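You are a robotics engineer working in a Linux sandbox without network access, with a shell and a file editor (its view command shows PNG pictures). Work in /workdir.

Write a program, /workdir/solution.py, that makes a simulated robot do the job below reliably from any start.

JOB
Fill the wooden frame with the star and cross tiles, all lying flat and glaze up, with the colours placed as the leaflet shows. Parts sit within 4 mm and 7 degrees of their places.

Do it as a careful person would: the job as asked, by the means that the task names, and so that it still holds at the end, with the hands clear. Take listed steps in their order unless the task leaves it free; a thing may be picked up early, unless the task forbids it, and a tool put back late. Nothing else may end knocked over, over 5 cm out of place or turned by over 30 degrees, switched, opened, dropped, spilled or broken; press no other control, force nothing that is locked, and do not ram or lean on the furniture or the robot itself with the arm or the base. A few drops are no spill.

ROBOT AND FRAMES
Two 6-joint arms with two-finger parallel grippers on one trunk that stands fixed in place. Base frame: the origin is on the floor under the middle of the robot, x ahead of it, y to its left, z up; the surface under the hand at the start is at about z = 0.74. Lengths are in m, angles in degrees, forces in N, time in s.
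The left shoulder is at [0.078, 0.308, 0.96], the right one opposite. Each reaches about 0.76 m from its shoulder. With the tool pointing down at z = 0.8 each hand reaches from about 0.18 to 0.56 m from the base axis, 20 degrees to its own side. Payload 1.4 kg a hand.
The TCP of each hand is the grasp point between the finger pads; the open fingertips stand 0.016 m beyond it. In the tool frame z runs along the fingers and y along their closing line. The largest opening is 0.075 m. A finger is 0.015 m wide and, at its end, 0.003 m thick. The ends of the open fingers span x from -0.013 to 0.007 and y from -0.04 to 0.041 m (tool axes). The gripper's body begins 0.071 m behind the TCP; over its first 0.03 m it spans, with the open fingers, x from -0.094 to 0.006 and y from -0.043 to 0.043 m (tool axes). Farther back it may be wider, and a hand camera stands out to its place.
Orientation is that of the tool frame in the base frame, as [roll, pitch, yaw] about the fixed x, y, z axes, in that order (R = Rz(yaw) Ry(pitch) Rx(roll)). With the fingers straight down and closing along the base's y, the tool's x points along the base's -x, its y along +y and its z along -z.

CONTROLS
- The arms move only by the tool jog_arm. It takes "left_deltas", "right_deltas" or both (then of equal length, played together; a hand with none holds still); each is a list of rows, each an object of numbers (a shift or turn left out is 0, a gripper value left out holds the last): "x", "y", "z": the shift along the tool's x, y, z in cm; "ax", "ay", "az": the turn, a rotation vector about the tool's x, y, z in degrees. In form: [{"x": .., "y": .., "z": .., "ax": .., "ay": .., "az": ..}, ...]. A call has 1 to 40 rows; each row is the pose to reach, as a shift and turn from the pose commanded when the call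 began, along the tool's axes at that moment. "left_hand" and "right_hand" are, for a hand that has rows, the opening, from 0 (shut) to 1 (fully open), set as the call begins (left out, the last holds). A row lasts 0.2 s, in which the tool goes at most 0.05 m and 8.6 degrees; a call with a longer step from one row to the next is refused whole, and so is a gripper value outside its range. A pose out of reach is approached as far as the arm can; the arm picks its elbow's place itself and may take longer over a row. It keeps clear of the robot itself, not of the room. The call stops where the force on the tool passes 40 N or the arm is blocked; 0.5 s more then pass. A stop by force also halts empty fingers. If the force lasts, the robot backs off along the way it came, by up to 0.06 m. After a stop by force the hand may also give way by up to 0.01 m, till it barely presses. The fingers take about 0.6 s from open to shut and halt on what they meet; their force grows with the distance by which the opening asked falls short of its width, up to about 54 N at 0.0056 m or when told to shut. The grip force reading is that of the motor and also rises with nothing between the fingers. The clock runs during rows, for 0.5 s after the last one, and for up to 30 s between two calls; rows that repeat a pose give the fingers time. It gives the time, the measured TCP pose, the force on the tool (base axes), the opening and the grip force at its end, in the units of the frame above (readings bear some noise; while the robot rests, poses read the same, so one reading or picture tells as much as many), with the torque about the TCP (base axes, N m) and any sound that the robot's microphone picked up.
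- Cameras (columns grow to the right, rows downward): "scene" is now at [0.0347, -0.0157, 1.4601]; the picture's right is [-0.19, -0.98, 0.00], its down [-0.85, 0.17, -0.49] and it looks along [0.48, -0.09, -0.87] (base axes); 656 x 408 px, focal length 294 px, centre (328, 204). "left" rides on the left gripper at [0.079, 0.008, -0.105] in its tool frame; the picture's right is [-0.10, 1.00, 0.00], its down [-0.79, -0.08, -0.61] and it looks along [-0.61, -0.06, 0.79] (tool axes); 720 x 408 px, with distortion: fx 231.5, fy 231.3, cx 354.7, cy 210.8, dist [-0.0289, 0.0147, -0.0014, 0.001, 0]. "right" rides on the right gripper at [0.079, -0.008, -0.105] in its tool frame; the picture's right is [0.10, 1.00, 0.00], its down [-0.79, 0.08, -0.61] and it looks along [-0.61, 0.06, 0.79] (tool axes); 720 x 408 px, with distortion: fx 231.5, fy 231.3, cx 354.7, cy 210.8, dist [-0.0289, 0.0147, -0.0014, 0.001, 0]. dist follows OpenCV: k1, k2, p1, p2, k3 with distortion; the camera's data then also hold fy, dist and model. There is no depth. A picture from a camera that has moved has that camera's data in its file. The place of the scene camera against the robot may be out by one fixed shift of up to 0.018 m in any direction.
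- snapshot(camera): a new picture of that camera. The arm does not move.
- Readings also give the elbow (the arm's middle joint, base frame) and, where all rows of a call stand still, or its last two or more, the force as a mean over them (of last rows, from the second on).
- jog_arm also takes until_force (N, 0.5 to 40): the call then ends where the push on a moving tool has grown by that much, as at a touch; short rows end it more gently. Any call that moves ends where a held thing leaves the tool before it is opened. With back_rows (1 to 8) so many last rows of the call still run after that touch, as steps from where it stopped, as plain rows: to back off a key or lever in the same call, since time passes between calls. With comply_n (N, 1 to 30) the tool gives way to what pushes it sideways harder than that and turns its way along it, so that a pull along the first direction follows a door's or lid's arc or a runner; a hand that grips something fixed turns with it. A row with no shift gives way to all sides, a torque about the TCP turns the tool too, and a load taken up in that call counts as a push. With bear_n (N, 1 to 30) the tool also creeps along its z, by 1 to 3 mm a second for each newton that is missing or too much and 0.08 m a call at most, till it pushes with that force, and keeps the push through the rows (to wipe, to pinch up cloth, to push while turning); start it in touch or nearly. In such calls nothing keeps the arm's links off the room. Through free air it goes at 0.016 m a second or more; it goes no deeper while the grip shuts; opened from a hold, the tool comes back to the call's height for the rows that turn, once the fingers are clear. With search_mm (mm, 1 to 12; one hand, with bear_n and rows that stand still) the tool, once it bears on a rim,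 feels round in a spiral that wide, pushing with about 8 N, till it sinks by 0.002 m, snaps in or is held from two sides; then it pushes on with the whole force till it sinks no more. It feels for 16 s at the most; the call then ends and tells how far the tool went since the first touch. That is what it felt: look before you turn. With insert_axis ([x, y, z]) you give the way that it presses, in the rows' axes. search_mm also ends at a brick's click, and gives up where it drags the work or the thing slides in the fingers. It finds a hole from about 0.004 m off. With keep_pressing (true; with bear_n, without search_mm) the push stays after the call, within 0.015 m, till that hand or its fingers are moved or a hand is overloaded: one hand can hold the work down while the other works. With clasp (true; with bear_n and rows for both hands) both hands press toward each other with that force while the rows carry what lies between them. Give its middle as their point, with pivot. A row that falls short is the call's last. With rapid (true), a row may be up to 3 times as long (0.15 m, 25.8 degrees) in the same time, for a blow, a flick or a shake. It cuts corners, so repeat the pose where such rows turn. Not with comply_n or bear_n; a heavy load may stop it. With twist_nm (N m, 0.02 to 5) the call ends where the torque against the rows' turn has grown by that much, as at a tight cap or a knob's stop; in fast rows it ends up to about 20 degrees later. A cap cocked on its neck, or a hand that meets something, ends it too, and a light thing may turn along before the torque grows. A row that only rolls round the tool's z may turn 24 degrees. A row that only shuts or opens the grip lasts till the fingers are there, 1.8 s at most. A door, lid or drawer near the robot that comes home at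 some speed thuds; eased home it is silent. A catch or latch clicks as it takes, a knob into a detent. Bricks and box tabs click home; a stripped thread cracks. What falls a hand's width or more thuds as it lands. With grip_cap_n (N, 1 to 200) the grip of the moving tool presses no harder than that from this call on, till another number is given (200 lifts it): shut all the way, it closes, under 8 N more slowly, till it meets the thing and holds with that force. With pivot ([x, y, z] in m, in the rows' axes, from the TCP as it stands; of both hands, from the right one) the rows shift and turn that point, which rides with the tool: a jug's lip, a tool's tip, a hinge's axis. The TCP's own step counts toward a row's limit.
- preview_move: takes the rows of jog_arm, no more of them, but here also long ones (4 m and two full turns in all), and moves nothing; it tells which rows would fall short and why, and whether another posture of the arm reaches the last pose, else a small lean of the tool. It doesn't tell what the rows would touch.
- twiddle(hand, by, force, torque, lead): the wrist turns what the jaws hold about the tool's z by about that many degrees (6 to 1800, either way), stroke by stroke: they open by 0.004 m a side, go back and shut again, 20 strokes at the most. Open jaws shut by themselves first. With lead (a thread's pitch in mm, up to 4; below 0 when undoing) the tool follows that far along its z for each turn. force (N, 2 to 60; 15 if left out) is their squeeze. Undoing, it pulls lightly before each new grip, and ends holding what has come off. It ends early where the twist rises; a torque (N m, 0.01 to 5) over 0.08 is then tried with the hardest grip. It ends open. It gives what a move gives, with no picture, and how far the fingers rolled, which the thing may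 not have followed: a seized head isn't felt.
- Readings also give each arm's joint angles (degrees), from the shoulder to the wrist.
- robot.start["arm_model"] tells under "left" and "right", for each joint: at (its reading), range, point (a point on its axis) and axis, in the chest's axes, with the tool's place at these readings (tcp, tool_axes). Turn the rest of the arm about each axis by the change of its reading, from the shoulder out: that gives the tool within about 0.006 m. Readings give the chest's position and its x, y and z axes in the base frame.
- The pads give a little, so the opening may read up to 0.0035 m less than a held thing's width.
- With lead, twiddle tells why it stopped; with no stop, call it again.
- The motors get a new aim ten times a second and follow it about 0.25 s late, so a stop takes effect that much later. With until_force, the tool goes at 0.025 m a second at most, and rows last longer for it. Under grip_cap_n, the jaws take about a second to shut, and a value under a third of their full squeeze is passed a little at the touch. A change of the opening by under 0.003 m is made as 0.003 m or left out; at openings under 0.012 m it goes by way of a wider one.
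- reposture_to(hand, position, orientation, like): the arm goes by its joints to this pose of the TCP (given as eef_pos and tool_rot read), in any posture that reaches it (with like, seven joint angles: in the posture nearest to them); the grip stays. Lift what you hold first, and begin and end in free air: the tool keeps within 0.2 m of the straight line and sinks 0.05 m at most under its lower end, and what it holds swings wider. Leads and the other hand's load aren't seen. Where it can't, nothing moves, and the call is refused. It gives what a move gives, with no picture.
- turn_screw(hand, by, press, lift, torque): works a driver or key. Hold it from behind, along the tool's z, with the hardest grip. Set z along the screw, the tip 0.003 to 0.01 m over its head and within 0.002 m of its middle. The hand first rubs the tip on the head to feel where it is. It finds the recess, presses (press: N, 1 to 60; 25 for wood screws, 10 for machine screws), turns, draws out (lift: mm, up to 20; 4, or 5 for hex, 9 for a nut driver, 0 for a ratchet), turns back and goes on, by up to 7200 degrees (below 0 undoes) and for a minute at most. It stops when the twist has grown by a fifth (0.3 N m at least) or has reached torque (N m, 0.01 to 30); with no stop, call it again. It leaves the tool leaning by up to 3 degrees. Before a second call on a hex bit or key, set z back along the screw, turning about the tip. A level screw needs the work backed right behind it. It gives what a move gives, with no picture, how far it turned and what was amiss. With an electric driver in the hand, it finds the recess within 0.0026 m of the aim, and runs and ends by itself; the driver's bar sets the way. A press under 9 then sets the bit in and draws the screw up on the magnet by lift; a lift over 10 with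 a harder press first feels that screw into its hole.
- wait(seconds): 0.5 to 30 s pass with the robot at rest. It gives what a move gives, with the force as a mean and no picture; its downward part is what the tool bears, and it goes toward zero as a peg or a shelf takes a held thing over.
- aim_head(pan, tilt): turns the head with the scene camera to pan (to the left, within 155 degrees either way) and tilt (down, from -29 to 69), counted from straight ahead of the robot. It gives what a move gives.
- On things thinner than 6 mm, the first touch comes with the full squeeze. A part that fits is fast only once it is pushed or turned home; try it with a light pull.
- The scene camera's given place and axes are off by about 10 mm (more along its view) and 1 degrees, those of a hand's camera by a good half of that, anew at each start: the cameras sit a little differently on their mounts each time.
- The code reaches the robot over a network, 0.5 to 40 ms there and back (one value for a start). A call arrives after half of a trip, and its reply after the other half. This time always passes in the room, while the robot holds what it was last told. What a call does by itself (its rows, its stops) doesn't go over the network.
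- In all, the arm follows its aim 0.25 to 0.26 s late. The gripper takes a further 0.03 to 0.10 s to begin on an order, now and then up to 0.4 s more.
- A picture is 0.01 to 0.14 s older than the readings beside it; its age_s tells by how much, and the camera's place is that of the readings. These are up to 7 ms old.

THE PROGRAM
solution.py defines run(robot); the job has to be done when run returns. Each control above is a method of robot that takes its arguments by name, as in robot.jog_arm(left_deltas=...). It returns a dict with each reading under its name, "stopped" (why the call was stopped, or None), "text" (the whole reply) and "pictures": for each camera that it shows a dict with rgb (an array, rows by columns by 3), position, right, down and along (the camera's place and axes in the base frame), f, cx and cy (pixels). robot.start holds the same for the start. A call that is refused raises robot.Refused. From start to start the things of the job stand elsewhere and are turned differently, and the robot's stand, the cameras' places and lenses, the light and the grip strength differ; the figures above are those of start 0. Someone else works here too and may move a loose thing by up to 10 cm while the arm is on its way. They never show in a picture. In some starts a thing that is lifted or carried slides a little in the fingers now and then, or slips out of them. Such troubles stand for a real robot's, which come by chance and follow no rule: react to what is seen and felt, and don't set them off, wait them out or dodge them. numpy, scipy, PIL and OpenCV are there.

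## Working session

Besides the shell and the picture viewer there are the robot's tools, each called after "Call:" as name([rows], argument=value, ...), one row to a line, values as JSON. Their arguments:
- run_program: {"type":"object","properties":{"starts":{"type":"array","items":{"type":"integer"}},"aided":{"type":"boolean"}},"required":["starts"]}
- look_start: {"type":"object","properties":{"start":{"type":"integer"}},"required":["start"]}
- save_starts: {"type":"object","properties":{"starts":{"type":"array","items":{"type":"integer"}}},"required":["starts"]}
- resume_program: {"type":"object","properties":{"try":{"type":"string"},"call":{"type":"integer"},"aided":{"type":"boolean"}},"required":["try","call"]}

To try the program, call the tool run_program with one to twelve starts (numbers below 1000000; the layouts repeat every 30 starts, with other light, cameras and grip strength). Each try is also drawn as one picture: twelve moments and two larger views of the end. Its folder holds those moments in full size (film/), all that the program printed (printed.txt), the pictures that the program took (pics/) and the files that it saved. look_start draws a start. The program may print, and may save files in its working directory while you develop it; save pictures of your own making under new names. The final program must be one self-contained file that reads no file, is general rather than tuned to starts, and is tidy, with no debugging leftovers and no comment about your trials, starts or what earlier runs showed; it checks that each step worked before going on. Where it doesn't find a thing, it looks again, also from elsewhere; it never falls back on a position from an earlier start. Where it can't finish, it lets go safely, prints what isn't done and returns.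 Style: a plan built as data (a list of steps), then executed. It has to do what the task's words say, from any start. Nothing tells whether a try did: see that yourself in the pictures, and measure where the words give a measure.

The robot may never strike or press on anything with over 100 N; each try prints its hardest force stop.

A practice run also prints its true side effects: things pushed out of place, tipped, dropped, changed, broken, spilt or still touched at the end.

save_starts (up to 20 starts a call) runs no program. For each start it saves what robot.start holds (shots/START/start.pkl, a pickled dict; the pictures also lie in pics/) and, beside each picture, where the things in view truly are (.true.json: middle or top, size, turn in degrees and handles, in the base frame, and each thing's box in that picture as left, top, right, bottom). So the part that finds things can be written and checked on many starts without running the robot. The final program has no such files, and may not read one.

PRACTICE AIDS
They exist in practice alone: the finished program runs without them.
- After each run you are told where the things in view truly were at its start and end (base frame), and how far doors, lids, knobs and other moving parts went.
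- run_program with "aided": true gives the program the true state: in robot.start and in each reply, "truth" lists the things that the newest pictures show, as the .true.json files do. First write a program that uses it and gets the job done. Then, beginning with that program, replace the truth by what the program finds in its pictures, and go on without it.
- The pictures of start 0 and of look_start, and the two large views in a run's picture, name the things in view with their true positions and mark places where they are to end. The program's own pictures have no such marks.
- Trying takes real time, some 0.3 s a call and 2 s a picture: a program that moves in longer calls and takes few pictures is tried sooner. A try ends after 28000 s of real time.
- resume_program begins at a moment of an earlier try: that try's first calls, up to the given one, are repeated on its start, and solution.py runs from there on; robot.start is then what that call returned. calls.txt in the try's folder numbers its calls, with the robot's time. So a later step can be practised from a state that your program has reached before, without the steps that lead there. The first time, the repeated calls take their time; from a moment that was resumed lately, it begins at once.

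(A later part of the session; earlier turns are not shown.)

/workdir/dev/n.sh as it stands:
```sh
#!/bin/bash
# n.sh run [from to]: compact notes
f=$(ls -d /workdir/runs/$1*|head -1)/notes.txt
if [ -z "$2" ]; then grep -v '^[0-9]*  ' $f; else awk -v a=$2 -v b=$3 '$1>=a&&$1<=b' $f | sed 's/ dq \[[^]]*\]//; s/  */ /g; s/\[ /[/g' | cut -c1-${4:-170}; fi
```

Call:
run_program(starts=[4,23], aided=true)

```text
start 4: the program ran to its end; ended at 83 s after 54 calls; force stops 0; side effects: none; picture: runs/022_start4/film.png
truly, at the start (base frame, m): tile frame middle [0.489, 0.08, 0.757], turned -92.0 degrees; blue star tile middle [0.405, 0.307, 0.754], turned -92.0 degrees; yellow star tile middle [0.493, 0.392, 0.754], turned -66.0 degrees; cross tile middle [0.587, 0.342, 0.754], turned -72.0 degrees; yellow star tile middle [0.408, 0.396, 0.754], turned -53.0 degrees; white star tile middle [0.49, 0.304, 0.754], turned -40.0 degrees; white star tile middle [0.497, 0.481, 0.754], turned -79.0 degrees; blue star tile middle [0.412, 0.484, 0.754], turned -27.0 degrees; half cross tile middle [0.386, -0.181, 0.754], turned -86.0 degrees; cross tile middle [0.55, -0.227, 0.754], turned -101.0 degrees; half cross tile middle [0.384, -0.362, 0.754], turned -99.0 degrees; half cross tile middle [0.385, -0.267, 0.754], turned -21.0 degrees; half cross tile middle [0.435, -0.359, 0.754], turned 84.0 degrees; half cross tile middle [0.446, -0.275, 0.754], turned 99.0 degrees; half cross tile middle [0.452, -0.19, 0.754], turned 174.0 degrees; yellow t-shirt middle [0.351, -0.559, 0.773], its own corners (two of the hem, then the upper outer ends) [[0.287, -0.554, 0.741], [0.325, -0.564, 0.741], [0.376, -0.652, 0.741], [0.301, -0.48, 0.741]], the middle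 of its top edge [0.448, -0.575, 0.741], 22% lying open
truly, at the end (base frame, m): tile frame middle [0.298, 0.026, 0.757], turned -97.0 degrees; blue star tile middle [0.405, 0.307, 0.754], turned -92.0 degrees; yellow star tile middle [0.493, 0.392, 0.754], turned -66.0 degrees; cross tile middle [0.587, 0.342, 0.754], turned -72.0 degrees; yellow star tile middle [0.408, 0.396, 0.754], turned -53.0 degrees; white star tile middle [0.49, 0.304, 0.754], turned -40.0 degrees; white star tile middle [0.497, 0.481, 0.754], turned -79.0 degrees; blue star tile middle [0.412, 0.484, 0.754], turned -27.0 degrees; half cross tile middle [0.386, -0.181, 0.754], turned -86.0 degrees; cross tile middle [0.55, -0.227, 0.754], turned -101.0 degrees; half cross tile middle [0.384, -0.362, 0.754], turned -99.0 degrees; half cross tile middle [0.385, -0.267, 0.754], turned -21.0 degrees; half cross tile middle [0.435, -0.359, 0.754], turned 84.0 degrees; half cross tile middle [0.446, -0.275, 0.754], turned 99.0 degrees; half cross tile middle [0.452, -0.19, 0.754], turned 174.0 degrees; yellow t-shirt middle [0.351, -0.559, 0.773], its own corners (two of the hem, then the upper outer ends) [[0.287, -0.554, 0.741], [0.325, -0.564, 0.741], [0.376, -0.652, 0.741], [0.301, -0.48, 0.741]], the middle of its top edge [0.448, -0.575, 0.741], 22% lying open
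Setback in pull_frame(): the frame is not in the hand
Setback in pull_frame(): the frame has been moved
Setback in pull_frame(): the frame is out of reach
Setback in pull_frame(): the frame is out of reach
Not done: stopped at pull_frame(); tiles not laid: [('half', 'teal', 2, 1, 180), ('half', 'teal', 2, -1, 180), ('half', 'teal', 0, 3, -90), ('star', 'yellow', 1, 2, 0), ('star', 'white', 1, 0, 0), ('star', 'blue', 1, -2, 0), ('half', 'teal', 0, -3, 90), ('cross', 'teal', 0, 1, 0), ('cross', 'teal', 0, -1, 0), ('star', 'blue', -1, 2, 0), ('star', 'white', -1, 0, 0), ('star', 'yellow', -1, -2, 0), ('half', 'teal', -2, 1, 0), ('half', 'teal', -2, -1, 0)]

start 23: the program ran to its end; ended at 456 s after 291 calls; force stops 0; side effects: none; picture: runs/022_start23/film.png
truly, at the start (base frame, m): tile frame middle [0.494, -0.015, 0.757], turned -82.0 degrees; blue star tile middle [0.411, 0.185, 0.754], turned -85.0 degrees; yellow star tile middle [0.488, 0.28, 0.754], turned -59.0 degrees; cross tile middle [0.588, 0.242, 0.754], turned -65.0 degrees; yellow star tile middle [0.404, 0.273, 0.754], turned -46.0 degrees; white star tile middle [0.496, 0.192, 0.754], turned -33.0 degrees; white star tile middle [0.481, 0.368, 0.754], turned -72.0 degrees; blue star tile middle [0.396, 0.361, 0.754], turned -20.0 degrees; half cross tile middle [0.397, -0.234, 0.754], turned -92.0 degrees; cross tile middle [0.554, -0.298, 0.754], turned -107.0 degrees; half cross tile middle [0.374, -0.413, 0.754], turned -105.0 degrees; half cross tile middle [0.386, -0.319, 0.754], turned -27.0 degrees; half cross tile middle [0.425, -0.416, 0.754], turned 78.0 degrees; half cross tile middle [0.446, -0.334, 0.754], turned 93.0 degrees; half cross tile middle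 [0.461, -0.25, 0.754], turned 168.0 degrees; yellow t-shirt middle [0.351, -0.659, 0.773], its own corners (two of the hem, then the upper outer ends) [[0.287, -0.654, 0.741], [0.325, -0.664, 0.741], [0.376, -0.752, 0.741], [0.301, -0.58, 0.741]], the middle of its top edge [0.448, -0.675, 0.741], 22% lying open
truly, at the end (base frame, m): tile frame middle [0.335, -0.007, 0.757], turned -100.0 degrees; blue star tile middle [0.411, 0.185, 0.754], turned -85.0 degrees; yellow star tile middle [0.488, 0.28, 0.754], turned -59.0 degrees; cross tile middle [0.588, 0.242, 0.754], turned -65.0 degrees; yellow star tile middle [0.377, 0.052, 0.766], turned -10.0 degrees; white star tile middle [0.366, -0.012, 0.766], turned -100.0 degrees; white star tile middle [0.561, 0.338, 0.754], turned -72.0 degrees; blue star tile middle [0.355, -0.075, 0.766], turned -55.0 degrees; half cross tile middle [0.397, -0.234, 0.754], turned -92.0 degrees; cross tile middle [0.554, -0.298, 0.754], turned -107.0 degrees; half cross tile middle [0.378, -0.046, 0.766], turned 80.0 degrees; half cross tile middle [0.388, 0.017, 0.766], turned 81.0 degrees; half cross tile middle [0.425, -0.416, 0.754], turned 78.0 degrees; half cross tile middle [0.446, -0.334, 0.754], turned 93.0 degrees; half cross tile middle [0.346, 0.073, 0.766], turned 170.0 degrees; yellow t-shirt middle [0.351, -0.659, 0.773], its own corners (two of the hem, then the upper outer ends) [[0.287, -0.654, 0.741], [0.325, -0.664, 0.741], [0.376, -0.752, 0.741], [0.301, -0.58, 0.741]], the middle of its top edge [0.448, -0.675, 0.741], 22% lying open
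Setback in lay('star', 'yellow', 1, 2, 0): the arm was stopped on its way
Setback in lay('star', 'white', 1, 0, 0): the tile is not where it was
Setback in lay('half', 'teal', 0, -3, 90): things have changed about the tile
Setback in lay('half', 'teal', 0, -3, 90): the tile cannot be taken to its slot
Setback in lay('half', 'teal', 0, -3, 90): the tile cannot be taken to its slot
Setback in lay('half', 'teal', 0, -3, 90): the tile cannot be taken to its slot
Not done: stopped at lay('half', 'teal', 0, -3, 90); tiles not laid: [('half', 'teal', 0, -3, 90), ('cross', 'teal', 0, 1, 0), ('cross', 'teal', 0, -1, 0), ('star', 'blue', -1, 2, 0), ('star', 'white', -1, 0, 0), ('star', 'yellow', -1, -2, 0), ('half', 'teal', -2, 1, 0), ('half', 'teal', -2, -1, 0)]
```

```bash
cd /workdir; ls runs | tail -3
```

```text
021_start1
022_start23
022_start4
```

```bash
cd /workdir; dev/n.sh 022_start4 1 54 | cut -c1-150 | grep -v ' move '; dev/n.sh 022_start23 | cut -c1-170
```

```text
6 SURVEY (499 81 775.0 -1.4)
11 CALIBRATE left True [5.0 -0.2 -6.5 0.4 0.1 -0.2] sc 0.87
12 frame (502 81 775.0 -1.8) sc 0.64 seen 0.95 
18 CALIBRATE right True [-2.5 -1.4 -0.9 0.4 0.2 -0.3] sc 0.88
19 frame (471 90 775.0 -2.0) sc 0.62 seen 0.86 
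22 SURVEY (499 81 775.0 -1.4)
22 WORK PLACE (335 10 775.0 -8.0)
24 frame (501 78 775.0 -2.4) sc 0.72 seen 0.67 
26 frame (502 78 775.0 -2.1) sc 0.74 seen 0.65 
28 frame (502 78 775.0 -2.2) sc 0.75 seen 0.54 
30 frame (502 78 775.0 -2.2) sc 0.76 seen 0.44 
32 frame (495 75 775.0 -3.6) sc 0.77 seen 0.52 
34 frame (420 62 775.0 -9.1) sc 0.74 seen 0.55 
35 !!! stopped in row 5 (left hand): the held thing left the tool; the commanded pose is now the measured one []
35 !!! text ['stopped in row 5 (left hand): the held thing left the tool; the commanded pose is now the measured one']
43 SURVEY (382 55 775.0 -6.6)
43 WORK PLACE (335 12 775.0 -8.0)
45 frame (274 41 775.0 -6.4) sc 0.79 seen 0.57 
52 SURVEY (305 24 775.0 -6.7)
52 WORK PLACE (335 21 775.0 -8.0)
54 SURVEY (305 24 775.0 -6.7)
54 WORK PLACE (335 21 775.0 -8.0)
6 SURVEY (481 -30 775.0 8.6)
11 CALIBRATE left True [-4.6 -2.2  3.1  0.7  0.2  0.2] sc 0.89
18 CALIBRATE right True [-1.7 -7.0 -5.5  0.5  0.2  0.3] sc 0.84
22 SURVEY (481 -30 775.0 8.5)
22 WORK PLACE (335 -4 775.0 -8.0)
37 !!! None ["right hand out of reach, approached as far as the arm can: row 2 (row 2: the arm would meet the robot's body; short by 0.004 m and 0.0 degrees)"]
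78 ROUTE 0.8
78 PICK right half teal (382 -335 765.2 63.9) tilt 5 w 31 op 51 cost 0.1 q [ -5  32 113  30  92  21]
96 INSERT (64 32 0.0 180.0) aside [-1.0 -0.0] q [ 46  53  71  51  88 -35]
104 SEAT lowest 1.3 snug [-1.1  0.0]
110 MEASURE half (64 32 0.0 180.0) [-0.2 -1.6  0.0  0.0  0.0 -0.3]  T[ 0.6 -2.7 -0.5  0.0] sc 0.80
110 ROUTE 1.3
110 PICK right half teal (360 -410 764.6 -13.7) tilt 5 w 31 op 51 cost 0.7 q [-24  30 116  33  95  79]
120 INSERT (64 -32 0.0 180.0) aside [-1.0 -0.0] q [ 41  44  88  44  87 -41]
127 SEAT lowest 1.3 snug [-1.1  0.0]
133 MEASURE half (64 -32 0.0 180.0) [ 0.2 -0.7  0.0  0.0  0.0  0.5]  T[ 0.2 -1.0 -0.5  0.0] sc 0.81
133 ROUTE 1.4
133 PICK right half teal (466 -233 759.1 -101.3) tilt 5 w 31 op 51 cost 0.1 q [ 6 46 89 40 92 17]
142 INSERT (0 96 0.0 -90.0) aside [-0.0 -1.0] q [49 56 67 54 94 58]
152 SEAT lowest 1.3 snug [-1.1  0.0]
160 MEASURE half (0 96 0.0 -90.0) [-0.2 -1.7  0.0  0.0  0.0 -0.9]  T[-0.3 -3.1 -0.5  0.0] sc 0.62 0.64
160 ROUTE 0.5
160 PICK left star yellow (402 266 763.7 -1.9) tilt 5 w 55 op 75 cost 0.1 q [ -7  34 109  32  91  17]
170 INSERT (32 64 0.0 0.0) aside [-1.5 -0.0] q [-36  48  81  46  90  -4]
171 !!! stopped in row 8 (left hand): the held thing left the tool; the commanded pose is now the measured one []
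171 !!! text ['stopped in row 8 (left hand): the held thing left the tool; the commanded pose is now the measured one']
172 TROUBLE in travel the arm was stopped on its way sc 0.69
178 ROUTE 0.6
178 PICK left star yellow (365 157 762.1 -3.5) tilt 5 w 55 op 75 cost 0.1 q [-30  27 123  15  80  -3]
189 INSERT (32 64 0.0 0.0) aside [-2.0  0.5] q [-37  45  87  43  90  -7]
197 SEAT lowest 8.2 snug [0.8 0.8]
203 MEASURE star (32 64 0.0 0.0) [-0.1  0.5  0.0  0.0  0.0  0.0]  T[-1.0  1.2 -0.5  0.0] sc 0.87
203 ROUTE 0.6
203 PICK left star white (482 359 760.9 16.8) tilt 5 w 55 op 75 cost 0.1 q [ 7 50 81 44 91 13]
207 TROUBLE in see_tile the tile is not where it was sc 0.12
213 ROUTE 1.4
213 PICK left star white (509 209 763.2 14.7) tilt 15 w 55 op 75 cost 0.4 q [-12  49  82  39  79 -48]
222 INSERT (32 0 0.0 -45.0) aside [-1.5  0.7] q [-45  44  89  33  86 -14]
228 SEAT lowest 8.4 snug [0.8 0.8]
238 MEASURE star (32 0 0.0 -45.0) [-0.4 -0.5  0.0  0.0  0.0 -0.1]  T[-0.8 -0.2 -0.5  0.0] sc 0.86
238 ROUTE 0.8
238 PICK left star blue (399 373 762.9 28.3) tilt 10 w 55 op 75 cost 0.1 q [ 12  31 114  24  91   6]
247 INSERT (32 -64 0.0 0.0) aside [-1.5  0.2] q [-50  55  67  47  87 -19]
253 SEAT lowest 10.3 snug [1.1 0.0]
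259 MEASURE star (32 -64 0.0 0.0) [ 0.3 -0.7  0.0  0.0  0.0 -0.9]  T[-0.6  0.7 -0.5  0.0] sc 0.55 0.58
259 ROUTE inf
262 SURVEY (320 -22 775.0 -9.5)
262 DETOUR 10.1
262 PICK right half teal (398 -94 774.2 -166.9) tilt 30 w 31 op 45 cost 3.1 q [ 26  43  91  57  92 103]
264 TROUBLE in approach things have changed about the tile sc 0.32
268 ROUTE inf
271 SURVEY (320 -22 775.0 -9.5)
271 DETOUR inf
271 ROUTE inf
273 SURVEY (320 -22 775.0 -9.5)
273 DETOUR inf
273 ROUTE inf
275 SURVEY (320 -22 775.0 -9.5)
275 DETOUR inf
277 SURVEY (320 -22 775.0 -9.6)
277 WORK PLACE (335 -2 775.0 -8.0)
277 ROUTE inf
279 SURVEY (320 -22 775.0 -9.5)
279 DETOUR inf
279 ROUTE inf
281 SURVEY (320 -22 775.0 -9.5)
281 DETOUR inf
281 ROUTE inf
283 SURVEY (320 -22 775.0 -9.5)
283 DETOUR inf
285 SURVEY (321 -22 775.0 -9.5)
285 WORK PLACE (335 -2 775.0 -8.0)
285 ROUTE inf
287 SURVEY (320 -22 775.0 -9.5)
287 DETOUR inf
287 ROUTE inf
289 SURVEY (320 -22 775.0 -9.4)
289 DETOUR inf
289 ROUTE inf
291 SURVEY (320 -22 775.0 -9.5)
291 DETOUR inf
END real time 495 clock 455.8 calls 291
```

```bash
cd /workdir; ls; ls dev src; wc -l src/*.py; cat build.sh
```

```text
build.sh
dev
pics
runs
shots
solution.py
src
start0
dev:
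a.png
an1.py
an10.py
an11.py
an12.py
an13.py
an14.py
an2.py
an3.py
an4.py
an5.py
an6.py
an7.py
an8.py
an9.py
b.png
base.py
crop.py
debug.py
e1.py
e2.py
e3.py
e4.py
geo1.py
geo2.py
geo3.py
grid.py
kin0.py
kin1.py
lib.py
m0.png
m1.png
m2.png
mont.py
n.sh
ov.py
show.py
src_v1
src_v2
src_v3
st.py
state.py
t1.py
t10.py
t11.py
t12.py
t13.py
t14.py
t15.py
t16.py
t17.py
t2.py
t3.py
t4.py
t5.py
t6.py
t7.py
t8.py
t9.py
vis0.py
x1.py
x2.py
x3.py
x4.py
x5.py
x5s.py

src:
a_geometry.py
b_vision.py
c_arm.py
d_plan.py
e_job.py
  228 src/a_geometry.py
  198 src/b_vision.py
  247 src/c_arm.py
  153 src/d_plan.py
  604 src/e_job.py
 1430 total
#!/bin/bash
cd /workdir
if [ "$1" = final ]; then cat src/*.py > solution.py; else cat src/*.py dev/debug.py "$@" > solution.py; fi
python3 -c "import ast;ast.parse(open('solution.py').read())"
```

```bash
cd /workdir; cat src/a_geometry.py src/c_arm.py
```

```text
"""Lays the star and cross tiles into the wooden frame, in the order and colours of the leaflet.

The arms are soft and their readings are some millimetres off, so every grip and every insertion is steered by
the hand's own camera: edge models of the frame, the tiles and the fingers are fitted to its pictures.
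Lengths are in metres and angles in radians; poses are 4 x 4 matrices.
"""
from collections import Counter
from contextlib import suppress
from dataclasses import dataclass, replace
from functools import cache

import cv2
import numpy as np
from numpy.linalg import inv, norm
from scipy.spatial.transform import Rotation

MM = 0.001
DEG = np.pi / 180


# ---------------------------------------------------------------- poses

def rigid(rotation=np.eye(3), shift=(0, 0, 0)):
    pose = np.eye(4)
    pose[:3, :3], pose[:3, 3] = rotation, shift
    return pose


def twist(motion):
    """The pose given by a shift and a rotation vector."""
    motion = np.array(motion, float)
    return rigid(cv2.Rodrigues(motion[3:])[0], motion[:3])


def untwist(pose):
    return np.r_[pose[:3, 3], Rotation.from_matrix(pose[:3, :3]).as_rotvec()]


def shift(x=0.0, y=0.0, z=0.0):
    return rigid(shift=(x, y, z))


def turn(axis, angle):
    return twist(np.eye(6)[3 + "xyz".index(axis)] * angle)


def planar(x, y, yaw, z=0.0):
    return twist([x, y, z, 0, 0, yaw])


def lifted(pose, by):
    return shift(z=by) @ pose


def heading(pose):
    return np.arctan2(pose[1, 0], pose[0, 0])


def lean(pose):
    return np.arccos(np.clip(pose[2, 2], -1, 1))


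def level(pose, z):
    """The same place and heading, but flat and at height z."""
    return planar(pose[0, 3], pose[1, 3], heading(pose), z)


def apply(pose, points):
    return points @ pose[:3, :3].T + pose[:3, 3]


def apart(a, b):
    return norm(a[:2, 3] - b[:2, 3])


def wrap(angle, period=2 * np.pi):
    return (angle + period / 2) % period - period / 2


# ---------------------------------------------------------------- the parts
# Each part has its origin on its lattice point, at the height of the glaze.

TABLE = 0.74
TRAY = TABLE + 6 * MM
FRAME_TOP = TABLE + 35 * MM
THICK, GLAZED = 17 * MM, 11.3 * MM      # a tile's height, and that of its sides above the bevelled foot
RIM = -8 * MM
OUTER, INNER = (82.4 * MM, 114.4 * MM), (64.4 * MM, 96.6 * MM)
S = 32.1 * MM                           # half the pitch of the pattern
A = S / np.sqrt(2)
B = S - A

# How each material's colour differs from that of what lies about it.
TINT = {"wood": (0.8, -0.55, -0.25), "teal": (-0.82, 0.41, 0.41), "yellow": (0.45, 0.35, -0.8),
        "blue": (-0.55, -0.25, 0.8), "white": (0, 0, 0), "unclear": (0, 0, 0),
        "light": (0.58, 0.58, 0.58), "dark": (-0.58, -0.58, -0.58)}
INK = {"yellow": "dark", "white": "dark", "blue": "light", "unclear": "unclear"}


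def raised(polygon, z=0.0):
    return np.c_[polygon, np.full(len(polygon), z)]


def repeated(points, times):
    return np.array([apply(turn("z", 2 * np.pi * k / times), raised(points)) for k in range(times)])


def fourfold(quarter):
    return np.vstack(repeated(quarter, 4))[:, :2]


def rectangle(x, y):
    return np.array([(-x, -y), (x, -y), (x, y), (-x, y)])


def inset(polygon, by):
    along = np.roll(polygon, -1, 0) - polygon
    after = along[:, ::-1] * [-1, 1] / norm(along, axis=1)[:, None]
    before = np.roll(after, 1, 0)
    return polygon + by * (after + before) / (1 + (after * before).sum(1))[:, None]


def along_lines(starts, ends, spacing, marks=(0, 0, 0, 0)):
    """Edge samples: rows of a point, the edge's direction, the tint on its left, and whether it is a mere crease."""
    rows = []
    for a, b in zip(np.array(starts, float), np.array(ends, float)):
        count = max(1, round(norm(b - a) / spacing) - 1)
        rows += [np.r_[a + (b - a) * k / (count + 1), (b - a) / norm(b - a), marks] for k in range(1, count + 1)]
    return np.array(rows)


def around(corners, spacing, marks=(0, 0, 0, 0)):
    return along_lines(corners, np.roll(corners, -1, 0), spacing, marks)


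OUTLINE = {kind: raised(inset(np.array(polygon), 0.5 * MM)) for kind, polygon in {
    "star": fourfold([(S, 0), (A, B), (A, A), (B, A)]),
    "cross": fourfold([(S, 0), (A, B), (B, B), (B, A)]),
    "half": [(0, S), (0, -S), (B, -A), (B, -B), (A, -B), (S, 0), (A, B), (B, B), (B, A)],
    "corner": [(0, 0), (S, 0), (A, B), (B, B), (B, A), (0, S)],
}.items()}
DIAMONDS = repeated(np.array([(4.6, 0), (11, -2.7), (17, 0), (11, 2.7)]) * MM, 8)     # printed on each star
SYMMETRY = {"star": np.pi / 4, "cross": np.pi / 2, "half": 2 * np.pi, "frame": np.pi}


@dataclass
class Prism:
    outline: np.ndarray     # of its top: anticlockwise, or clockwise for a hollow
    depth: float
    colour: str
    spacing: float          # of its edge samples
    prints: tuple = ()


class Shape:
    """Upright prisms, as edge samples (each row ends with the number of its prism) and as a map of heights."""
    CELL = 0.5 * MM

    def __init__(self, prisms):
        corners = np.vstack([prism.outline[:, :2] for prism in prisms])
        self.origin = corners.min(0) - 2 * MM
        self.map = np.full(((corners.max(0) - self.origin) / self.CELL + 4).astype(int)[::-1], -1, np.float32)
        parts = []
        for owner, prism in enumerate(prisms):
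            cells = ((prism.outline[:, :2] - self.origin) / self.CELL * 16).round().astype(np.int32)
            hollow = cv2.contourArea(cells, oriented=True) < 0
            cv2.fillPoly(self.map, [cells], prism.outline[:, 2].max() - hollow * prism.depth, shift=4)
            tint = TINT[prism.colour]
            parts += [(around(prism.outline, prism.spacing, (*tint, 1)), owner, True),
                      (around(prism.outline - [0, 0, prism.depth], 1.3 * prism.spacing, (*tint, 0)), owner, False),
                      *((around(mark, 1.2 * prism.spacing, (*TINT[INK[prism.colour]], 0)), owner, True) for mark in prism.prints)]
        self.map = cv2.erode(self.map, np.ones((3, 3)))
        self.samples = np.vstack([np.c_[rows, np.full(len(rows), owner)] for rows, owner, _ in parts])
        self.upper = np.concatenate([[upper] * len(rows) for rows, _, upper in parts])
        beyond = self.samples[:, :3] + 3 * MM * np.cross(self.samples[:, 3:6], (0, 0, 1))
        self.samples[:, 9] *= self.heights(beyond)[:, 0] < beyond[:, 2] - 3 * MM
        self.top = self.samples[self.upper]

    def sample(self, layer, points, outside):
        cells = ((points[..., :2] - self.origin) / self.CELL).astype(np.float32)
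        return cv2.remap(layer, cells.reshape(len(cells), -1, 2), None, cv2.INTER_NEAREST, borderValue=outside)

    def heights(self, points):
        return self.sample(self.map, points, -1)

    def edges(self, pose):
        """The samples that a camera sees, given the shape's pose in the camera's axes."""
        eye, rows = inv(pose)[:3, 3], self.samples.copy()
        sight = eye - rows[:, :3]
        rays = rows[:, None, :3] + (sight / np.maximum(sight[:, 2:], MM))[:, None] * np.arange(1, 36)[:, None] * MM
        facing = np.cross(rows[:, 3:6], sight)[:, 2] < 0
        shown = (self.heights(rays) < rays[..., 2]).all(1) & (facing | self.upper)
        rows[:, 9] *= facing
        return rows[shown]


@dataclass(eq=False)
class Tile:
    kind: str
    colour: str
    pose: np.ndarray
    slot: np.ndarray = None     # where it belongs, once it lies in the frame

    def slide(self, dx=0.0, dy=0.0, arc=0.0):
        """Moves a laid tile within the play that its slot leaves."""
        off = inv(self.slot) @ shift(dx, dy) @ self.pose @ turn("z", arc / S)
        dx, dy, arc = np.clip([*off[:2, 3], S * heading(off)], -4 * MM, 4 * MM)
        self.pose = self.slot @ planar(dx, dy, arc / S)

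    def prism(self, spacing, base=np.eye(4)):
        prints = tuple(apply(base @ self.pose, DIAMONDS)) if self.kind == "star" else ()
        return Prism(apply(base @ self.pose, OUTLINE[self.kind]), GLAZED, self.colour, spacing, prints)


@cache
def tile_shape(kind, colour):
    return Shape([Tile(kind, colour, np.eye(4)).prism(2 * MM)])


def frame_prisms(laid, base=np.eye(4)):
    """The frame with its fixed corner pieces and the tiles that lie in it."""
    corners = [Tile("corner", "teal", planar(x, y, k * np.pi / 2)) for k, (x, y) in enumerate(rectangle(2 * S, 3 * S))]
    return [Prism(apply(base, raised(rectangle(*OUTER), RIM)), FRAME_TOP + RIM - TABLE, "wood", 3 * MM),
            Prism(apply(base, raised(rectangle(*INNER), RIM)[::-1]), THICK + RIM - 0.4 * MM, "wood", 3.5 * MM),
            *(corner.prism(2.5 * MM, base) for corner in corners), *(tile.prism(4 * MM, base) for tile in laid)]


EMPTY_FRAME, FIXED_PARTS = Shape(frame_prisms([])), len(frame_prisms([]))


# ---------------------------------------------------------------- the arms

SHOULDER = {"left": np.array([0.06, 0.3, 0.96]), "right": np.array([0.06, -0.3, 0.96])}
UPPER_ARM, FOREARM, WRIST = 0.264, (0.245, 0.06), 0.074
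HAND = np.array([0.044, 0, 0.1663])
DOWN = turn("y", np.pi)
JOINT_LOW = np.array([-120, -80, 34, -83, 20, -112]) * DEG
JOINT_HIGH = np.array([120, 110, 165, 83, 160, 112]) * DEG
FRICTION = np.array([0.42, 1.5, 0.55, 0.52, 0.72, 0.6]) * DEG      # by how much each joint trails its command
FAST, SLOW, CREEP = 36 * MM, 8 * MM, 3 * MM                         # steps from row to row
FULL_OPENING = 75 * MM
FINGERTIP = np.array([0, 0, 14.8 * MM])

# One finger in the tool's axes, y counted from its pad: its sections at the tip, at the knee and at the root.
FINGER = np.array([[(6.14, 2.33, 13.54), (6.14, 0, 13.54), (-6.59, 0, 15.11), (-6.59, 2.3, 15.11)],
                   [(7.16, 6.51, -14.44), (7.16, 0, -14.44), (-27.1, 0, -14.44), (-27.1, 5, -14.44)],
                   [(7.86, 24.5, -59.0), (7.86, 0, -59.0), (-57.9, 0, -59.0), (-57.9, 10, -59.0)]]) * MM
HAND_BODY = np.vstack([raised(rectangle(8 * MM, 62 * MM), z) for z in (-61 * MM, -90 * MM)])


def fingers(opening):
    return [(FINGER + [0, opening / 2, 0]) * [1, side, 1] for side in (1, -1)]


def finger_edges(opening):
    lines = []
    for tip, knee, root in fingers(opening):
        lines += [(tip[0], knee[0]), (knee[0], (knee[0] + 2 * root[0]) / 3), (tip[2], (knee[2] + root[2]) / 2),
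                  (tip[1], tip[2])]
    return along_lines(*zip(*lines), 2 * MM)


def hand_pose(x, y, z, yaw, tilt):
    """The tool pose with the fingertips at x, y, z; with a tilt above 0 they point ahead."""
    return planar(x, y, yaw, z) @ turn("y", -tilt) @ DOWN @ shift(*-FINGERTIP)


def forward(side, q):
    upper = shift(*SHOULDER[side]) @ turn("z", q[0]) @ shift(x=0.02) @ turn("y", q[1]) @ shift(z=UPPER_ARM)
    fore = turn("y", q[2] - np.pi / 2) @ shift(x=FOREARM[0], z=FOREARM[1]) @ turn("y", q[3] - np.pi / 2)
    return upper @ fore @ shift(z=-WRIST) @ turn("x", np.pi / 2 - q[4]) @ turn("z", -q[5]) @ DOWN @ shift(*HAND)


def backward(side, pose):
    """The joint angles for a tool pose; beyond reach they are those of the straight arm."""
    x, y, z = apply(pose, -HAND) - SHOULDER[side]
    swing = np.arctan2(y, x)
    hand = turn("z", -swing) @ pose @ DOWN
    roll, pitch = np.arcsin(hand[1, 2]), np.arctan2(hand[0, 2], hand[2, 2])
    spin = heading(turn("x", roll) @ turn("y", -pitch) @ hand)
    out, up = np.hypot(x, y) - 0.02 + WRIST * np.sin(pitch), z + WRIST * np.cos(pitch)
    fore = norm(FOREARM)
    span = np.clip(np.hypot(out, up), 0.05, UPPER_ARM + fore - 1e-6)
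    shoulder = np.pi / 2 - np.arctan2(up, out) - np.arccos((UPPER_ARM ** 2 + span ** 2 - fore ** 2) / (2 * UPPER_ARM * span))
    elbow = np.pi + np.arctan2(*FOREARM[::-1]) - np.arccos((UPPER_ARM ** 2 + fore ** 2 - span ** 2) / (2 * UPPER_ARM * fore))
    return np.array([swing, shoulder, elbow, np.pi + pitch - shoulder - elbow, np.pi / 2 + roll, -spin])


def joint_room(side, pose):
    """How far the joint that is nearest to its limit keeps from it."""
    q = backward(side, pose)
    return min((q - JOINT_LOW).min(), (JOINT_HIGH - q).min())


def carried(pose, motions):
    """Motions (columns of shift and turn) in the axes that pose maps to."""
    turns = pose[:3, :3] @ motions[3:]
    return np.vstack([pose[:3, :3] @ motions[:3] + np.cross(pose[:3, 3], turns.T).T, turns])


def between(a, b, step, swing):
    """Poses on the straight way from a to b, with b."""
    motion = untwist(inv(a) @ b)
    count = int(max(norm(motion[:3]) / step, norm(motion[3:]) / swing)) + 1
    return [a @ twist(motion * k / count) for k in range(1, count + 1)]


def paced(side, orders, pace):
    """Tool poses through joint angles, slowing down toward the end: the faster the arm goes, the more it strays."""
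    rows, left = [orders[-1]], 0.0
    for earlier in orders[-2::-1]:
        motion = untwist(inv(forward(side, earlier)) @ forward(side, rows[-1]))
        gap = max(norm(motion[:3]), 0.3 * norm(motion[3:]))
        while gap > 0:
            step = min(pace, 0.45 * left + pace / 4)
            step = gap if gap < 1.3 * step else step
            rows.append(rows[-1] + (earlier - rows[-1]) * step / gap)
            gap, left = gap - step, left + step
    return [forward(side, q) for q in rows[-2::-1]]


class Arm:
    """One arm with its camera. It learns its joints' friction and the error of their readings as it works."""

    def __init__(self, robot, side):
        self.robot, self.side = robot, side
        self.friction = FRICTION
        self.bias = np.zeros(6)                             # the lead that the command needs besides, as for a load
        self.error = np.zeros(6)                            # true joint angles less those read
        self.doubt = np.diag(np.array([0.3, 2, 2, 2.5, 2.5, 0.3]) * DEG) ** 2
        self.mounts = []                                    # the camera's place on the tool, as the robot gives it
        self.camera = None                                  # and as found from the fingers
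        self.frame = None                                   # where this arm sees the frame
        self.note(robot.start)
        self.synchronise()

    @property
    def tool(self):
        return forward(self.side, self.joints + self.error)

    def note(self, reply):
        turned = Rotation.from_euler("xyz", reply[self.side + "_tool_rot"], degrees=True)
        self.read = rigid(turned.as_matrix(), reply[self.side + "_eef_pos"])
        self.joints = backward(self.side, self.read)
        self.opening = reply[self.side + "_opening"]

    def synchronise(self):
        """Makes the commanded pose, which rows count from, a known one."""
        self.aim = self.read
        angles = Rotation.from_matrix(self.aim[:3, :3]).as_euler("xyz", degrees=True)
        self.note(self.robot.reposture_to(hand=self.side, position=self.aim[:3, 3].tolist(), orientation=angles.tolist()))

    def motions(self):
        """The tool's motion, in its own axes, for each joint."""
        q, back = self.joints + self.error, inv(self.tool)
        return np.transpose([untwist(back @ forward(self.side, q + 1e-5 * one)) / 1e-5 for one in np.eye(6)])

    def command(self, poses, opening=None):
        rows = []
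        for last, pose in zip([self.aim, *poses], poses):
            rows += between(last, pose, 0.048, 8.4 * DEG)
        for first in range(0, len(rows), 40):
            motions = [untwist(inv(self.aim) @ row) * np.repeat([100, 1 / DEG], 3) for row in rows[first:first + 40]]
            order = {self.side + "_deltas": [dict(zip(("x", "y", "z", "ax", "ay", "az"), m.tolist())) for m in motions]}
            if opening is not None:
                order[self.side + "_hand"] = float(np.clip(opening / FULL_OPENING, 0, 1))
            reply = self.robot.jog_arm(**order)
            self.note(reply)
            self.aim = rows[first:first + 40][-1]
            if reply["stopped"] or "out of reach" in reply["text"]:
                self.synchronise()
                return False
        return True

    def follow(self, path, pace, opening=None, rest=2, learn=True):
        """Runs through joint angles (as read), each joint's command leading by its friction."""
        start = reached = self.joints
        if pace == FAST:
            self.bias, learn = self.bias / 2, False
        orders, way = [backward(self.side, self.aim)], np.zeros(6)
        hold = np.maximum(self.friction - 0.6 * DEG, 0)
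        idle = np.clip(orders[0] - start - self.bias, -hold, hold)
        for q in path:
            moving = abs(q - reached) > 0.03 * DEG
            way = np.where(moving, np.sign(q - reached), way)
            lead = self.bias + np.where(way, way * self.friction, idle)
            if len(orders) == 1 and pace < FAST:
                orders.append(reached + lead)
            reached = np.where(moving, q, reached)
            orders.append(reached + lead)
        done = self.command(paced(self.side, orders, pace) + [forward(self.side, orders[-1])] * rest, opening)
        moved = self.joints - start
        self.doubt = self.doubt + np.diag(np.minimum(abs(moved), 0.2 * DEG) + 0.015 * abs(moved) + 0.03 * DEG) ** 2
        if done and learn and rest:
            way = np.where(way, way, np.sign(moved) * (abs(moved) > 0.15 * DEG))
            surprise = abs(way) * (orders[-1] - self.joints - self.bias - way * self.friction)
            self.bias = np.clip(self.bias + 0.5 * surprise, -2 * DEG, 2 * DEG)
            self.friction = np.clip(self.friction + 0.06 * way * surprise, 0.6 * FRICTION, 1.5 * FRICTION)
        return done

    def go(self, *goals, pace=FAST, **options):
        """Takes the tool along straight lines through the goals."""
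        poses = []
        for last, goal in zip([self.tool, *goals], goals):
            poses += between(last, goal, 0.04, 7.5 * DEG)
        angles = [np.clip(backward(self.side, pose), JOINT_LOW - 3 * DEG, JOINT_HIGH + 2 * DEG) for pose in poses]
        return self.follow([q - self.error for q in angles], pace, **options)

    def nudge(self, goal, point, slack, **options):
        """A small move of a point of the tool, made by as few of the heavy joints as the slack in height allows."""
        here = shift(*apply(self.tool, point))
        wanted = untwist(inv(here) @ goal @ inv(self.tool) @ here)
        motions = carried(inv(here) @ self.tool, self.motions())
        weights = 1 / np.array([0.2 * MM, 0.2 * MM, slack, 1.2 * DEG, 1.2 * DEG, 0.3 * DEG])
        for joints in ([3, 4, 5], [0, 3, 4, 5], [1, 3, 4, 5], [0, 1, 3, 4, 5], [0, 1, 2, 3, 4, 5]):
            step = np.zeros(6)
            step[joints] = np.linalg.lstsq(motions[:, joints] * weights[:, None], wanted * weights, rcond=None)[0]
            if abs((motions @ step - wanted) * weights).max() < 1:
                break
        return self.follow([self.joints + step], CREEP if norm(wanted[:3]) < 20 * MM else SLOW, **options)

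    def haul(self, goal):
        """Moves the tool against a load, keeping the lead that its command has now."""
        lead = backward(self.side, self.aim) - self.joints
        path = [backward(self.side, pose) - self.error + lead for pose in between(self.tool, goal, 0.02, 5 * DEG)]
        self.command([forward(self.side, q) for q in path + path[-1:] * 2])
        self.doubt = self.doubt + np.eye(6) * (0.5 * DEG) ** 2

    def grip(self, opening):
        """Sets the fingers, with the arm at rest."""
        self.command([self.aim] * 4, opening)

    def relax(self):
        """Takes the push out of the command."""
        self.follow([self.joints], SLOW, rest=3, learn=False)

    def picture(self):
        view = View(self.robot.snapshot(camera=self.side)["pictures"][self.side])
        self.mounts.append(untwist(inv(self.read) @ view.pose))
        self.given = twist(np.median(self.mounts, 0))
        self.joints = backward(self.side, view.pose @ inv(self.given))
        return view

    def calibrate(self):
        """Finds the camera's true place on the hand from the fingers' outline; tells whether that worked."""
        freedom, scores = np.diag([4 * MM, 4 * MM, 6 * MM, 0.4 * DEG, 0.4 * DEG, 0.4 * DEG]), []
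        for opening in (45 * MM, FULL_OPENING):
            self.grip(opening)
            view = self.picture()
            camera = self.camera if scores else self.given
            found = best_fit(view, finger_edges(self.opening), inv(camera), carried(camera, freedom), 40, 0.85)
            self.camera, freedom = inv(found.pose), freedom @ np.linalg.cholesky(found.spread)
            scores.append(found.score)
        return min(scores) > 0.65

    def look(self):
        view = self.picture()
        view.pose = self.tool @ self.camera
        for finger in fingers(self.opening):
            for part in (finger[:2], finger[1:]):
                view.cover(apply(inv(self.camera), part.reshape(-1, 3)), 2)
        view.cover(apply(inv(self.camera), HAND_BODY), 4)
        return view

    def freedom(self, pose, own):
        """What a part at this pose may seem to do: its own freedom, and the doubt about the arm."""
        return np.hstack([own, -carried(inv(pose) @ self.tool, self.motions() @ np.linalg.cholesky(self.doubt))])

    def accept(self, view, found):
        """Takes over what a fit tells about the arm, and gives the part's pose."""
        root = np.linalg.cholesky(self.doubt)
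        self.error = self.error + root @ found.amounts[-6:]
        self.doubt = root @ found.spread[-6:, -6:] @ root.T
        view.pose = self.tool @ self.camera
        return view.pose @ found.pose
```

```bash
cd /workdir; cat src/b_vision.py
```

```text
# ---------------------------------------------------------------- pictures

class View:
    """A picture, its camera, and a mask of the pixels that the hand covers."""

    def __init__(self, picture):
        self.image = np.asarray(picture["rgb"], np.float32)
        self.focus = np.array([picture["f"], picture.get("fy", picture["f"])])
        self.centre = np.array([picture["cx"], picture["cy"]])
        self.distortion = picture.get("dist", np.zeros(5))
        axes = np.transpose([picture["right"], picture["down"], picture["along"]])
        self.pose = rigid(Rotation.from_matrix(axes).as_matrix(), picture["position"])
        self.free = np.ones(self.image.shape[:2], np.float32)

    def project(self, points):
        """Pixels of points that are given in the camera's axes."""
        depth = np.maximum(points[..., 2], 0.01)
        x, y = np.clip(points[..., 0] / depth, -3, 3), np.clip(points[..., 1] / depth, -3, 3)
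        k1, k2, p1, p2, k3 = self.distortion
        r2 = x * x + y * y
        k = 1 + r2 * (k1 + r2 * (k2 + r2 * k3))
        bent = [x * k + 2 * p1 * x * y + p2 * (r2 + 2 * x * x), y * k + p1 * (r2 + 2 * y * y) + 2 * p2 * x * y]
        return np.stack(bent, -1) * self.focus + self.centre

    def pixels(self, points):
        return self.project(apply(inv(self.pose), points))

    def colours(self, pixels):
        return cv2.remap(self.image, pixels.astype(np.float32), None, cv2.INTER_CUBIC, borderMode=cv2.BORDER_REPLICATE)

    def shows(self, pixels):
        return cv2.remap(self.free, pixels.astype(np.float32), None, cv2.INTER_LINEAR) > 0.99

    def cover(self, points, margin):
        """Masks the convex hull of points that are given in the camera's axes."""
        hull = cv2.convexHull(self.project(points).round().astype(np.int32))
        cv2.fillConvexPoly(self.free, hull, 0)
        cv2.polylines(self.free, [hull], True, 0, 2 * margin)


def ground_grid(middle, reach, cell, z):
    """Points of a level plane, indexed by x and y."""
    steps = [np.arange(-r, r + cell / 2, cell) for r in np.broadcast_to(reach, 2)]
    x, y = np.meshgrid(middle[0] + steps[0], middle[1] + steps[1], indexing="ij")
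    return np.stack([x, y, np.full_like(x, z)], -1)


def search(view, shape, grid, yaws, count):
    """The best poses of a part lying flat in the grid's plane, by the directions of the edges seen there."""
    cell = grid[1, 0, 0] - grid[0, 0, 0]
    pixels = view.pixels(grid)
    top = cv2.GaussianBlur(view.colours(pixels), (0, 0), 0.8)
    dx, dy = np.gradient(top, axis=(0, 1)) / (cv2.blur(top.mean(2), (9, 9))[..., None] + 25)
    field = ((dx + 1j * dy) ** 2).sum(2) / ((dx * dx + dy * dy).sum(2) + 0.04 ** 2) * view.shows(pixels)
    field = np.dstack([field.real, field.imag]).astype(np.float32)
    edges = shape.top
    half = int(norm(edges[:, :2], axis=1).max() / cell) + 2
    field = np.pad(field, ((half, half), (half, half), (0, 0)))
    best, best_yaw = np.zeros(grid.shape[:2]), np.zeros(grid.shape[:2])
    for yaw in yaws:
        cells = (apply(turn("z", yaw), edges[:, :3])[:, :2] / cell).round().astype(int) + half
        doubled = 2 * (np.arctan2(edges[:, 4], edges[:, 3]) + yaw + np.pi / 2)
        template = np.zeros((2 * half + 1, 2 * half + 1, 2), np.float32)
        np.add.at(template, tuple(cells.T), np.c_[np.cos(doubled), np.sin(doubled)] / len(edges))
        score = cv2.matchTemplate(field, template, cv2.TM_CCORR)
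        best_yaw[score > best], best = yaw, np.maximum(score, best)
    peaks = np.argwhere((best >= cv2.dilate(best, np.ones((7, 7)))) & (best > 0.2))
    peaks = sorted(map(tuple, peaks), key=lambda at: -best[at])[:count]
    return [planar(*grid[at][:2], best_yaw[at], grid[at][2]) for at in peaks]


def all_yaws(kind, step=5 * DEG):
    return np.arange(0, SYMMETRY[kind], step)


def saturate(value, half):
    return value ** 2 / (value ** 2 + half ** 2)


def edge_offsets(view, edges, pixels, along, width):
    """The three likeliest edges across each sample within width pixels: their offsets and their qualities."""
    steps = np.arange(-width - 1.5, width + 1.6, 0.5)
    line = pixels[:, None] + steps[None, :, None] * (along[:, None, ::-1] * [-1, 1])
    profile = np.maximum(sum(view.colours(line + k * along[:, None]) for k in (-1, 0, 1)) / 3, 0) + 10
    slope = norm(profile[:, 4:] - profile[:, :-4] + profile[:, 3:-1] - profile[:, 1:-3], axis=2)
    before, at, after = slope[:, :-2], slope[:, 1:-1], slope[:, 2:]
    offsets = steps[3:-3] + 0.25 * (before - after) / np.minimum(before - 2 * at + after, -1e-9)
    change = np.log(profile[:, :-6] / profile[:, 6:])
    hue, tint, crease = change - change.mean(2, keepdims=True), edges[:, None, 6:9], edges[:, 9:10]
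    glare = np.clip((profile[:, :-6].min(2) - 170) / 40, 0, 1) * (tint.sum(2) > -1)
    contrast = np.maximum((change * tint).sum(2), np.maximum(glare * change.mean(2), 0))
    fitting = np.where(crease, 1 - 0.7 * saturate(norm(hue, axis=2), 0.1), saturate(contrast, 0.04))
    quality = saturate(norm(change, axis=2), 0.12) * np.where(tint.any(2), fitting, 1) * ((at > before) & (at >= after))
    best = np.argsort(-quality, 1)[:, :3]
    quality, offsets = np.take_along_axis(quality, best, 1), np.take_along_axis(offsets, best, 1)
    return np.where(quality > 0, offsets, 0), quality


@dataclass
class Fit:
    pose: np.ndarray        # of the part, in the camera's axes
    amounts: np.ndarray     # of the free motions
    spread: np.ndarray      # their covariance
    score: float            # mean quality of the edges found, 0 to 1
    seen: float             # share of the samples that is in sight


FINE, WIDE = (4, 2.5, 2), (12, 8, 5, 3, 2, 2)


def fit(view, edges, pose, freedom, widths, start=None, play=None):
    """Fits edge samples to the picture, from the part's pose in the camera's axes.

    The columns of freedom are the motions (in the part's axes) that are expected as one standard deviation.
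    Play gives further such motions, of single samples; their amounts come first.
    """
    play = np.zeros((len(edges), 3, 0)) if play is None else play
    inner = play.shape[2]
    amounts = np.r_[np.zeros(inner), np.zeros(freedom.shape[1]) if start is None else start]
    for width in widths:
        now = pose @ twist(freedom @ amounts[inner:])
        points = apply(now, edges[:, :3] + play @ amounts[:inner])
        pixels = view.project(points)
        shown = view.shows(pixels[None])[0]
        used = shown & ((edges[:, 9] == 0) | (width < 5))
        if (shown & (edges[:, 9] == 0)).sum() < 12:
            return Fit(now, amounts, np.eye(len(amounts)), 0.0, 0.0)
        rows, points, pixels = edges[used], points[used], pixels[used]
        along = view.project(points + 0.1 * MM * rows[:, 3:6] @ now[:3, :3].T) - pixels
        along /= norm(along, axis=1)[:, None] + 1e-12
        across = along[:, ::-1] * [-1, 1] * view.focus / points[:, 2:]
        pull = np.c_[across, -(across * points[:, :2]).sum(1) / points[:, 2]] @ now[:3, :3]
        jacobian = np.c_[np.einsum("ni,nik->nk", pull, play[used]), np.c_[pull, np.cross(rows[:, :3], pull)] @ freedom]
        offsets, quality = edge_offsets(view, rows, pixels, along, width)
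        step = np.zeros(len(amounts))
        for blur in np.geomspace(width / 2, max(width / 5, 0.7), 5):
            match = quality * np.exp(-0.5 * ((offsets - (jacobian @ step)[:, None]) / blur) ** 2)
            weights = match / (match.sum(1, keepdims=True) + 0.15) / max(blur, 0.8) ** 2
            information = jacobian.T @ (jacobian * weights.sum(1)[:, None]) + np.eye(len(amounts))
            step = np.linalg.solve(information, jacobian.T @ (weights * offsets).sum(1) - amounts)
        amounts = amounts + step
    score = np.average(match.max(1), weights=1 - 0.7 * rows[:, 9])
    return Fit(pose @ twist(freedom @ amounts[inner:]), amounts, inv(information), score, shown.mean())


def merit(found):
    return found.score * min(1.0, found.seen + 0.4) - 0.002 * found.amounts[-12:] @ found.amounts[-12:]


def best_fit(view, edges, pose, freedom, tries, enough=0.75, play=None):
    """The best of several fits that begin at scattered poses."""
    scatter = np.random.default_rng(0).normal(size=(tries, freedom.shape[1]))
    best = fit(view, edges, pose, freedom, FINE, None, play)
    for start in [None, *scatter]:
        best = max(best, fit(view, edges, pose, freedom, WIDE, start, play), key=merit)
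        if merit(best) > enough:
            break
    return best


def glaze(view, kind, pose):
    """The colour of a tile at a pose in the camera's axes: "unclear" under glare, None if no such glaze is there."""
    def logs(points):
        pixels = view.project(apply(pose, points))[None]
        return np.log(np.maximum(view.colours(pixels)[0], 0) + 5), view.shows(pixels)[0]

    if kind != "star":
        edges = tile_shape(kind, "teal").samples
        colours, shown = logs(edges[:, :3] - 2 * MM * np.cross(edges[:, 3:6], (0, 0, 1)))
        return "teal" if shown.any() and np.percentile(colours[shown] @ [-1, 0.5, 0.5], 70) > 0.33 else None
    spots = DIAMONDS.mean(1)
    (ink, shown), (ground, also) = logs(spots), logs(1.4 * apply(turn("z", np.pi / 8), spots))
    ink, ground = ink[shown & also], ground[shown & also]
    if len(ink) < 3 or abs(contrast := np.median((ink - ground).mean(1))) < 0.05:
        return None
    warmth = np.mean((ink + ground) @ [0.5, 0.5, -1])
    if contrast > 0.2 and warmth < 0.1:
        return "blue"
    if contrast < -0.3 and not -0.25 < warmth < 0.55:
        return "yellow" if warmth > 0 else "white"
    return "unclear"


def loose(x=0.0, y=0.0, z=0.0, tilt=0.0, yaw=0.0):
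    """Freedom of a part, in millimetres and degrees."""
    return np.diag([x * MM, y * MM, z * MM, tilt * DEG, tilt * DEG, yaw * DEG])


def play_of(edges, tiles, spread):
    """How the samples of a frame move when each of the tiles in it shifts along x or y, or turns."""
    play = np.zeros((len(edges), 3, len(tiles), 3))
    for k, tile in enumerate(tiles):
        own = edges[:, 10] == FIXED_PARTS + k
        play[own, :, k, :2] = spread * np.eye(3, 2)
        play[own, :, k, 2] = np.cross((0, 0, spread / S), edges[own, :3] - tile.pose[:3, 3])
    return play.reshape(len(edges), 3, -1)
```

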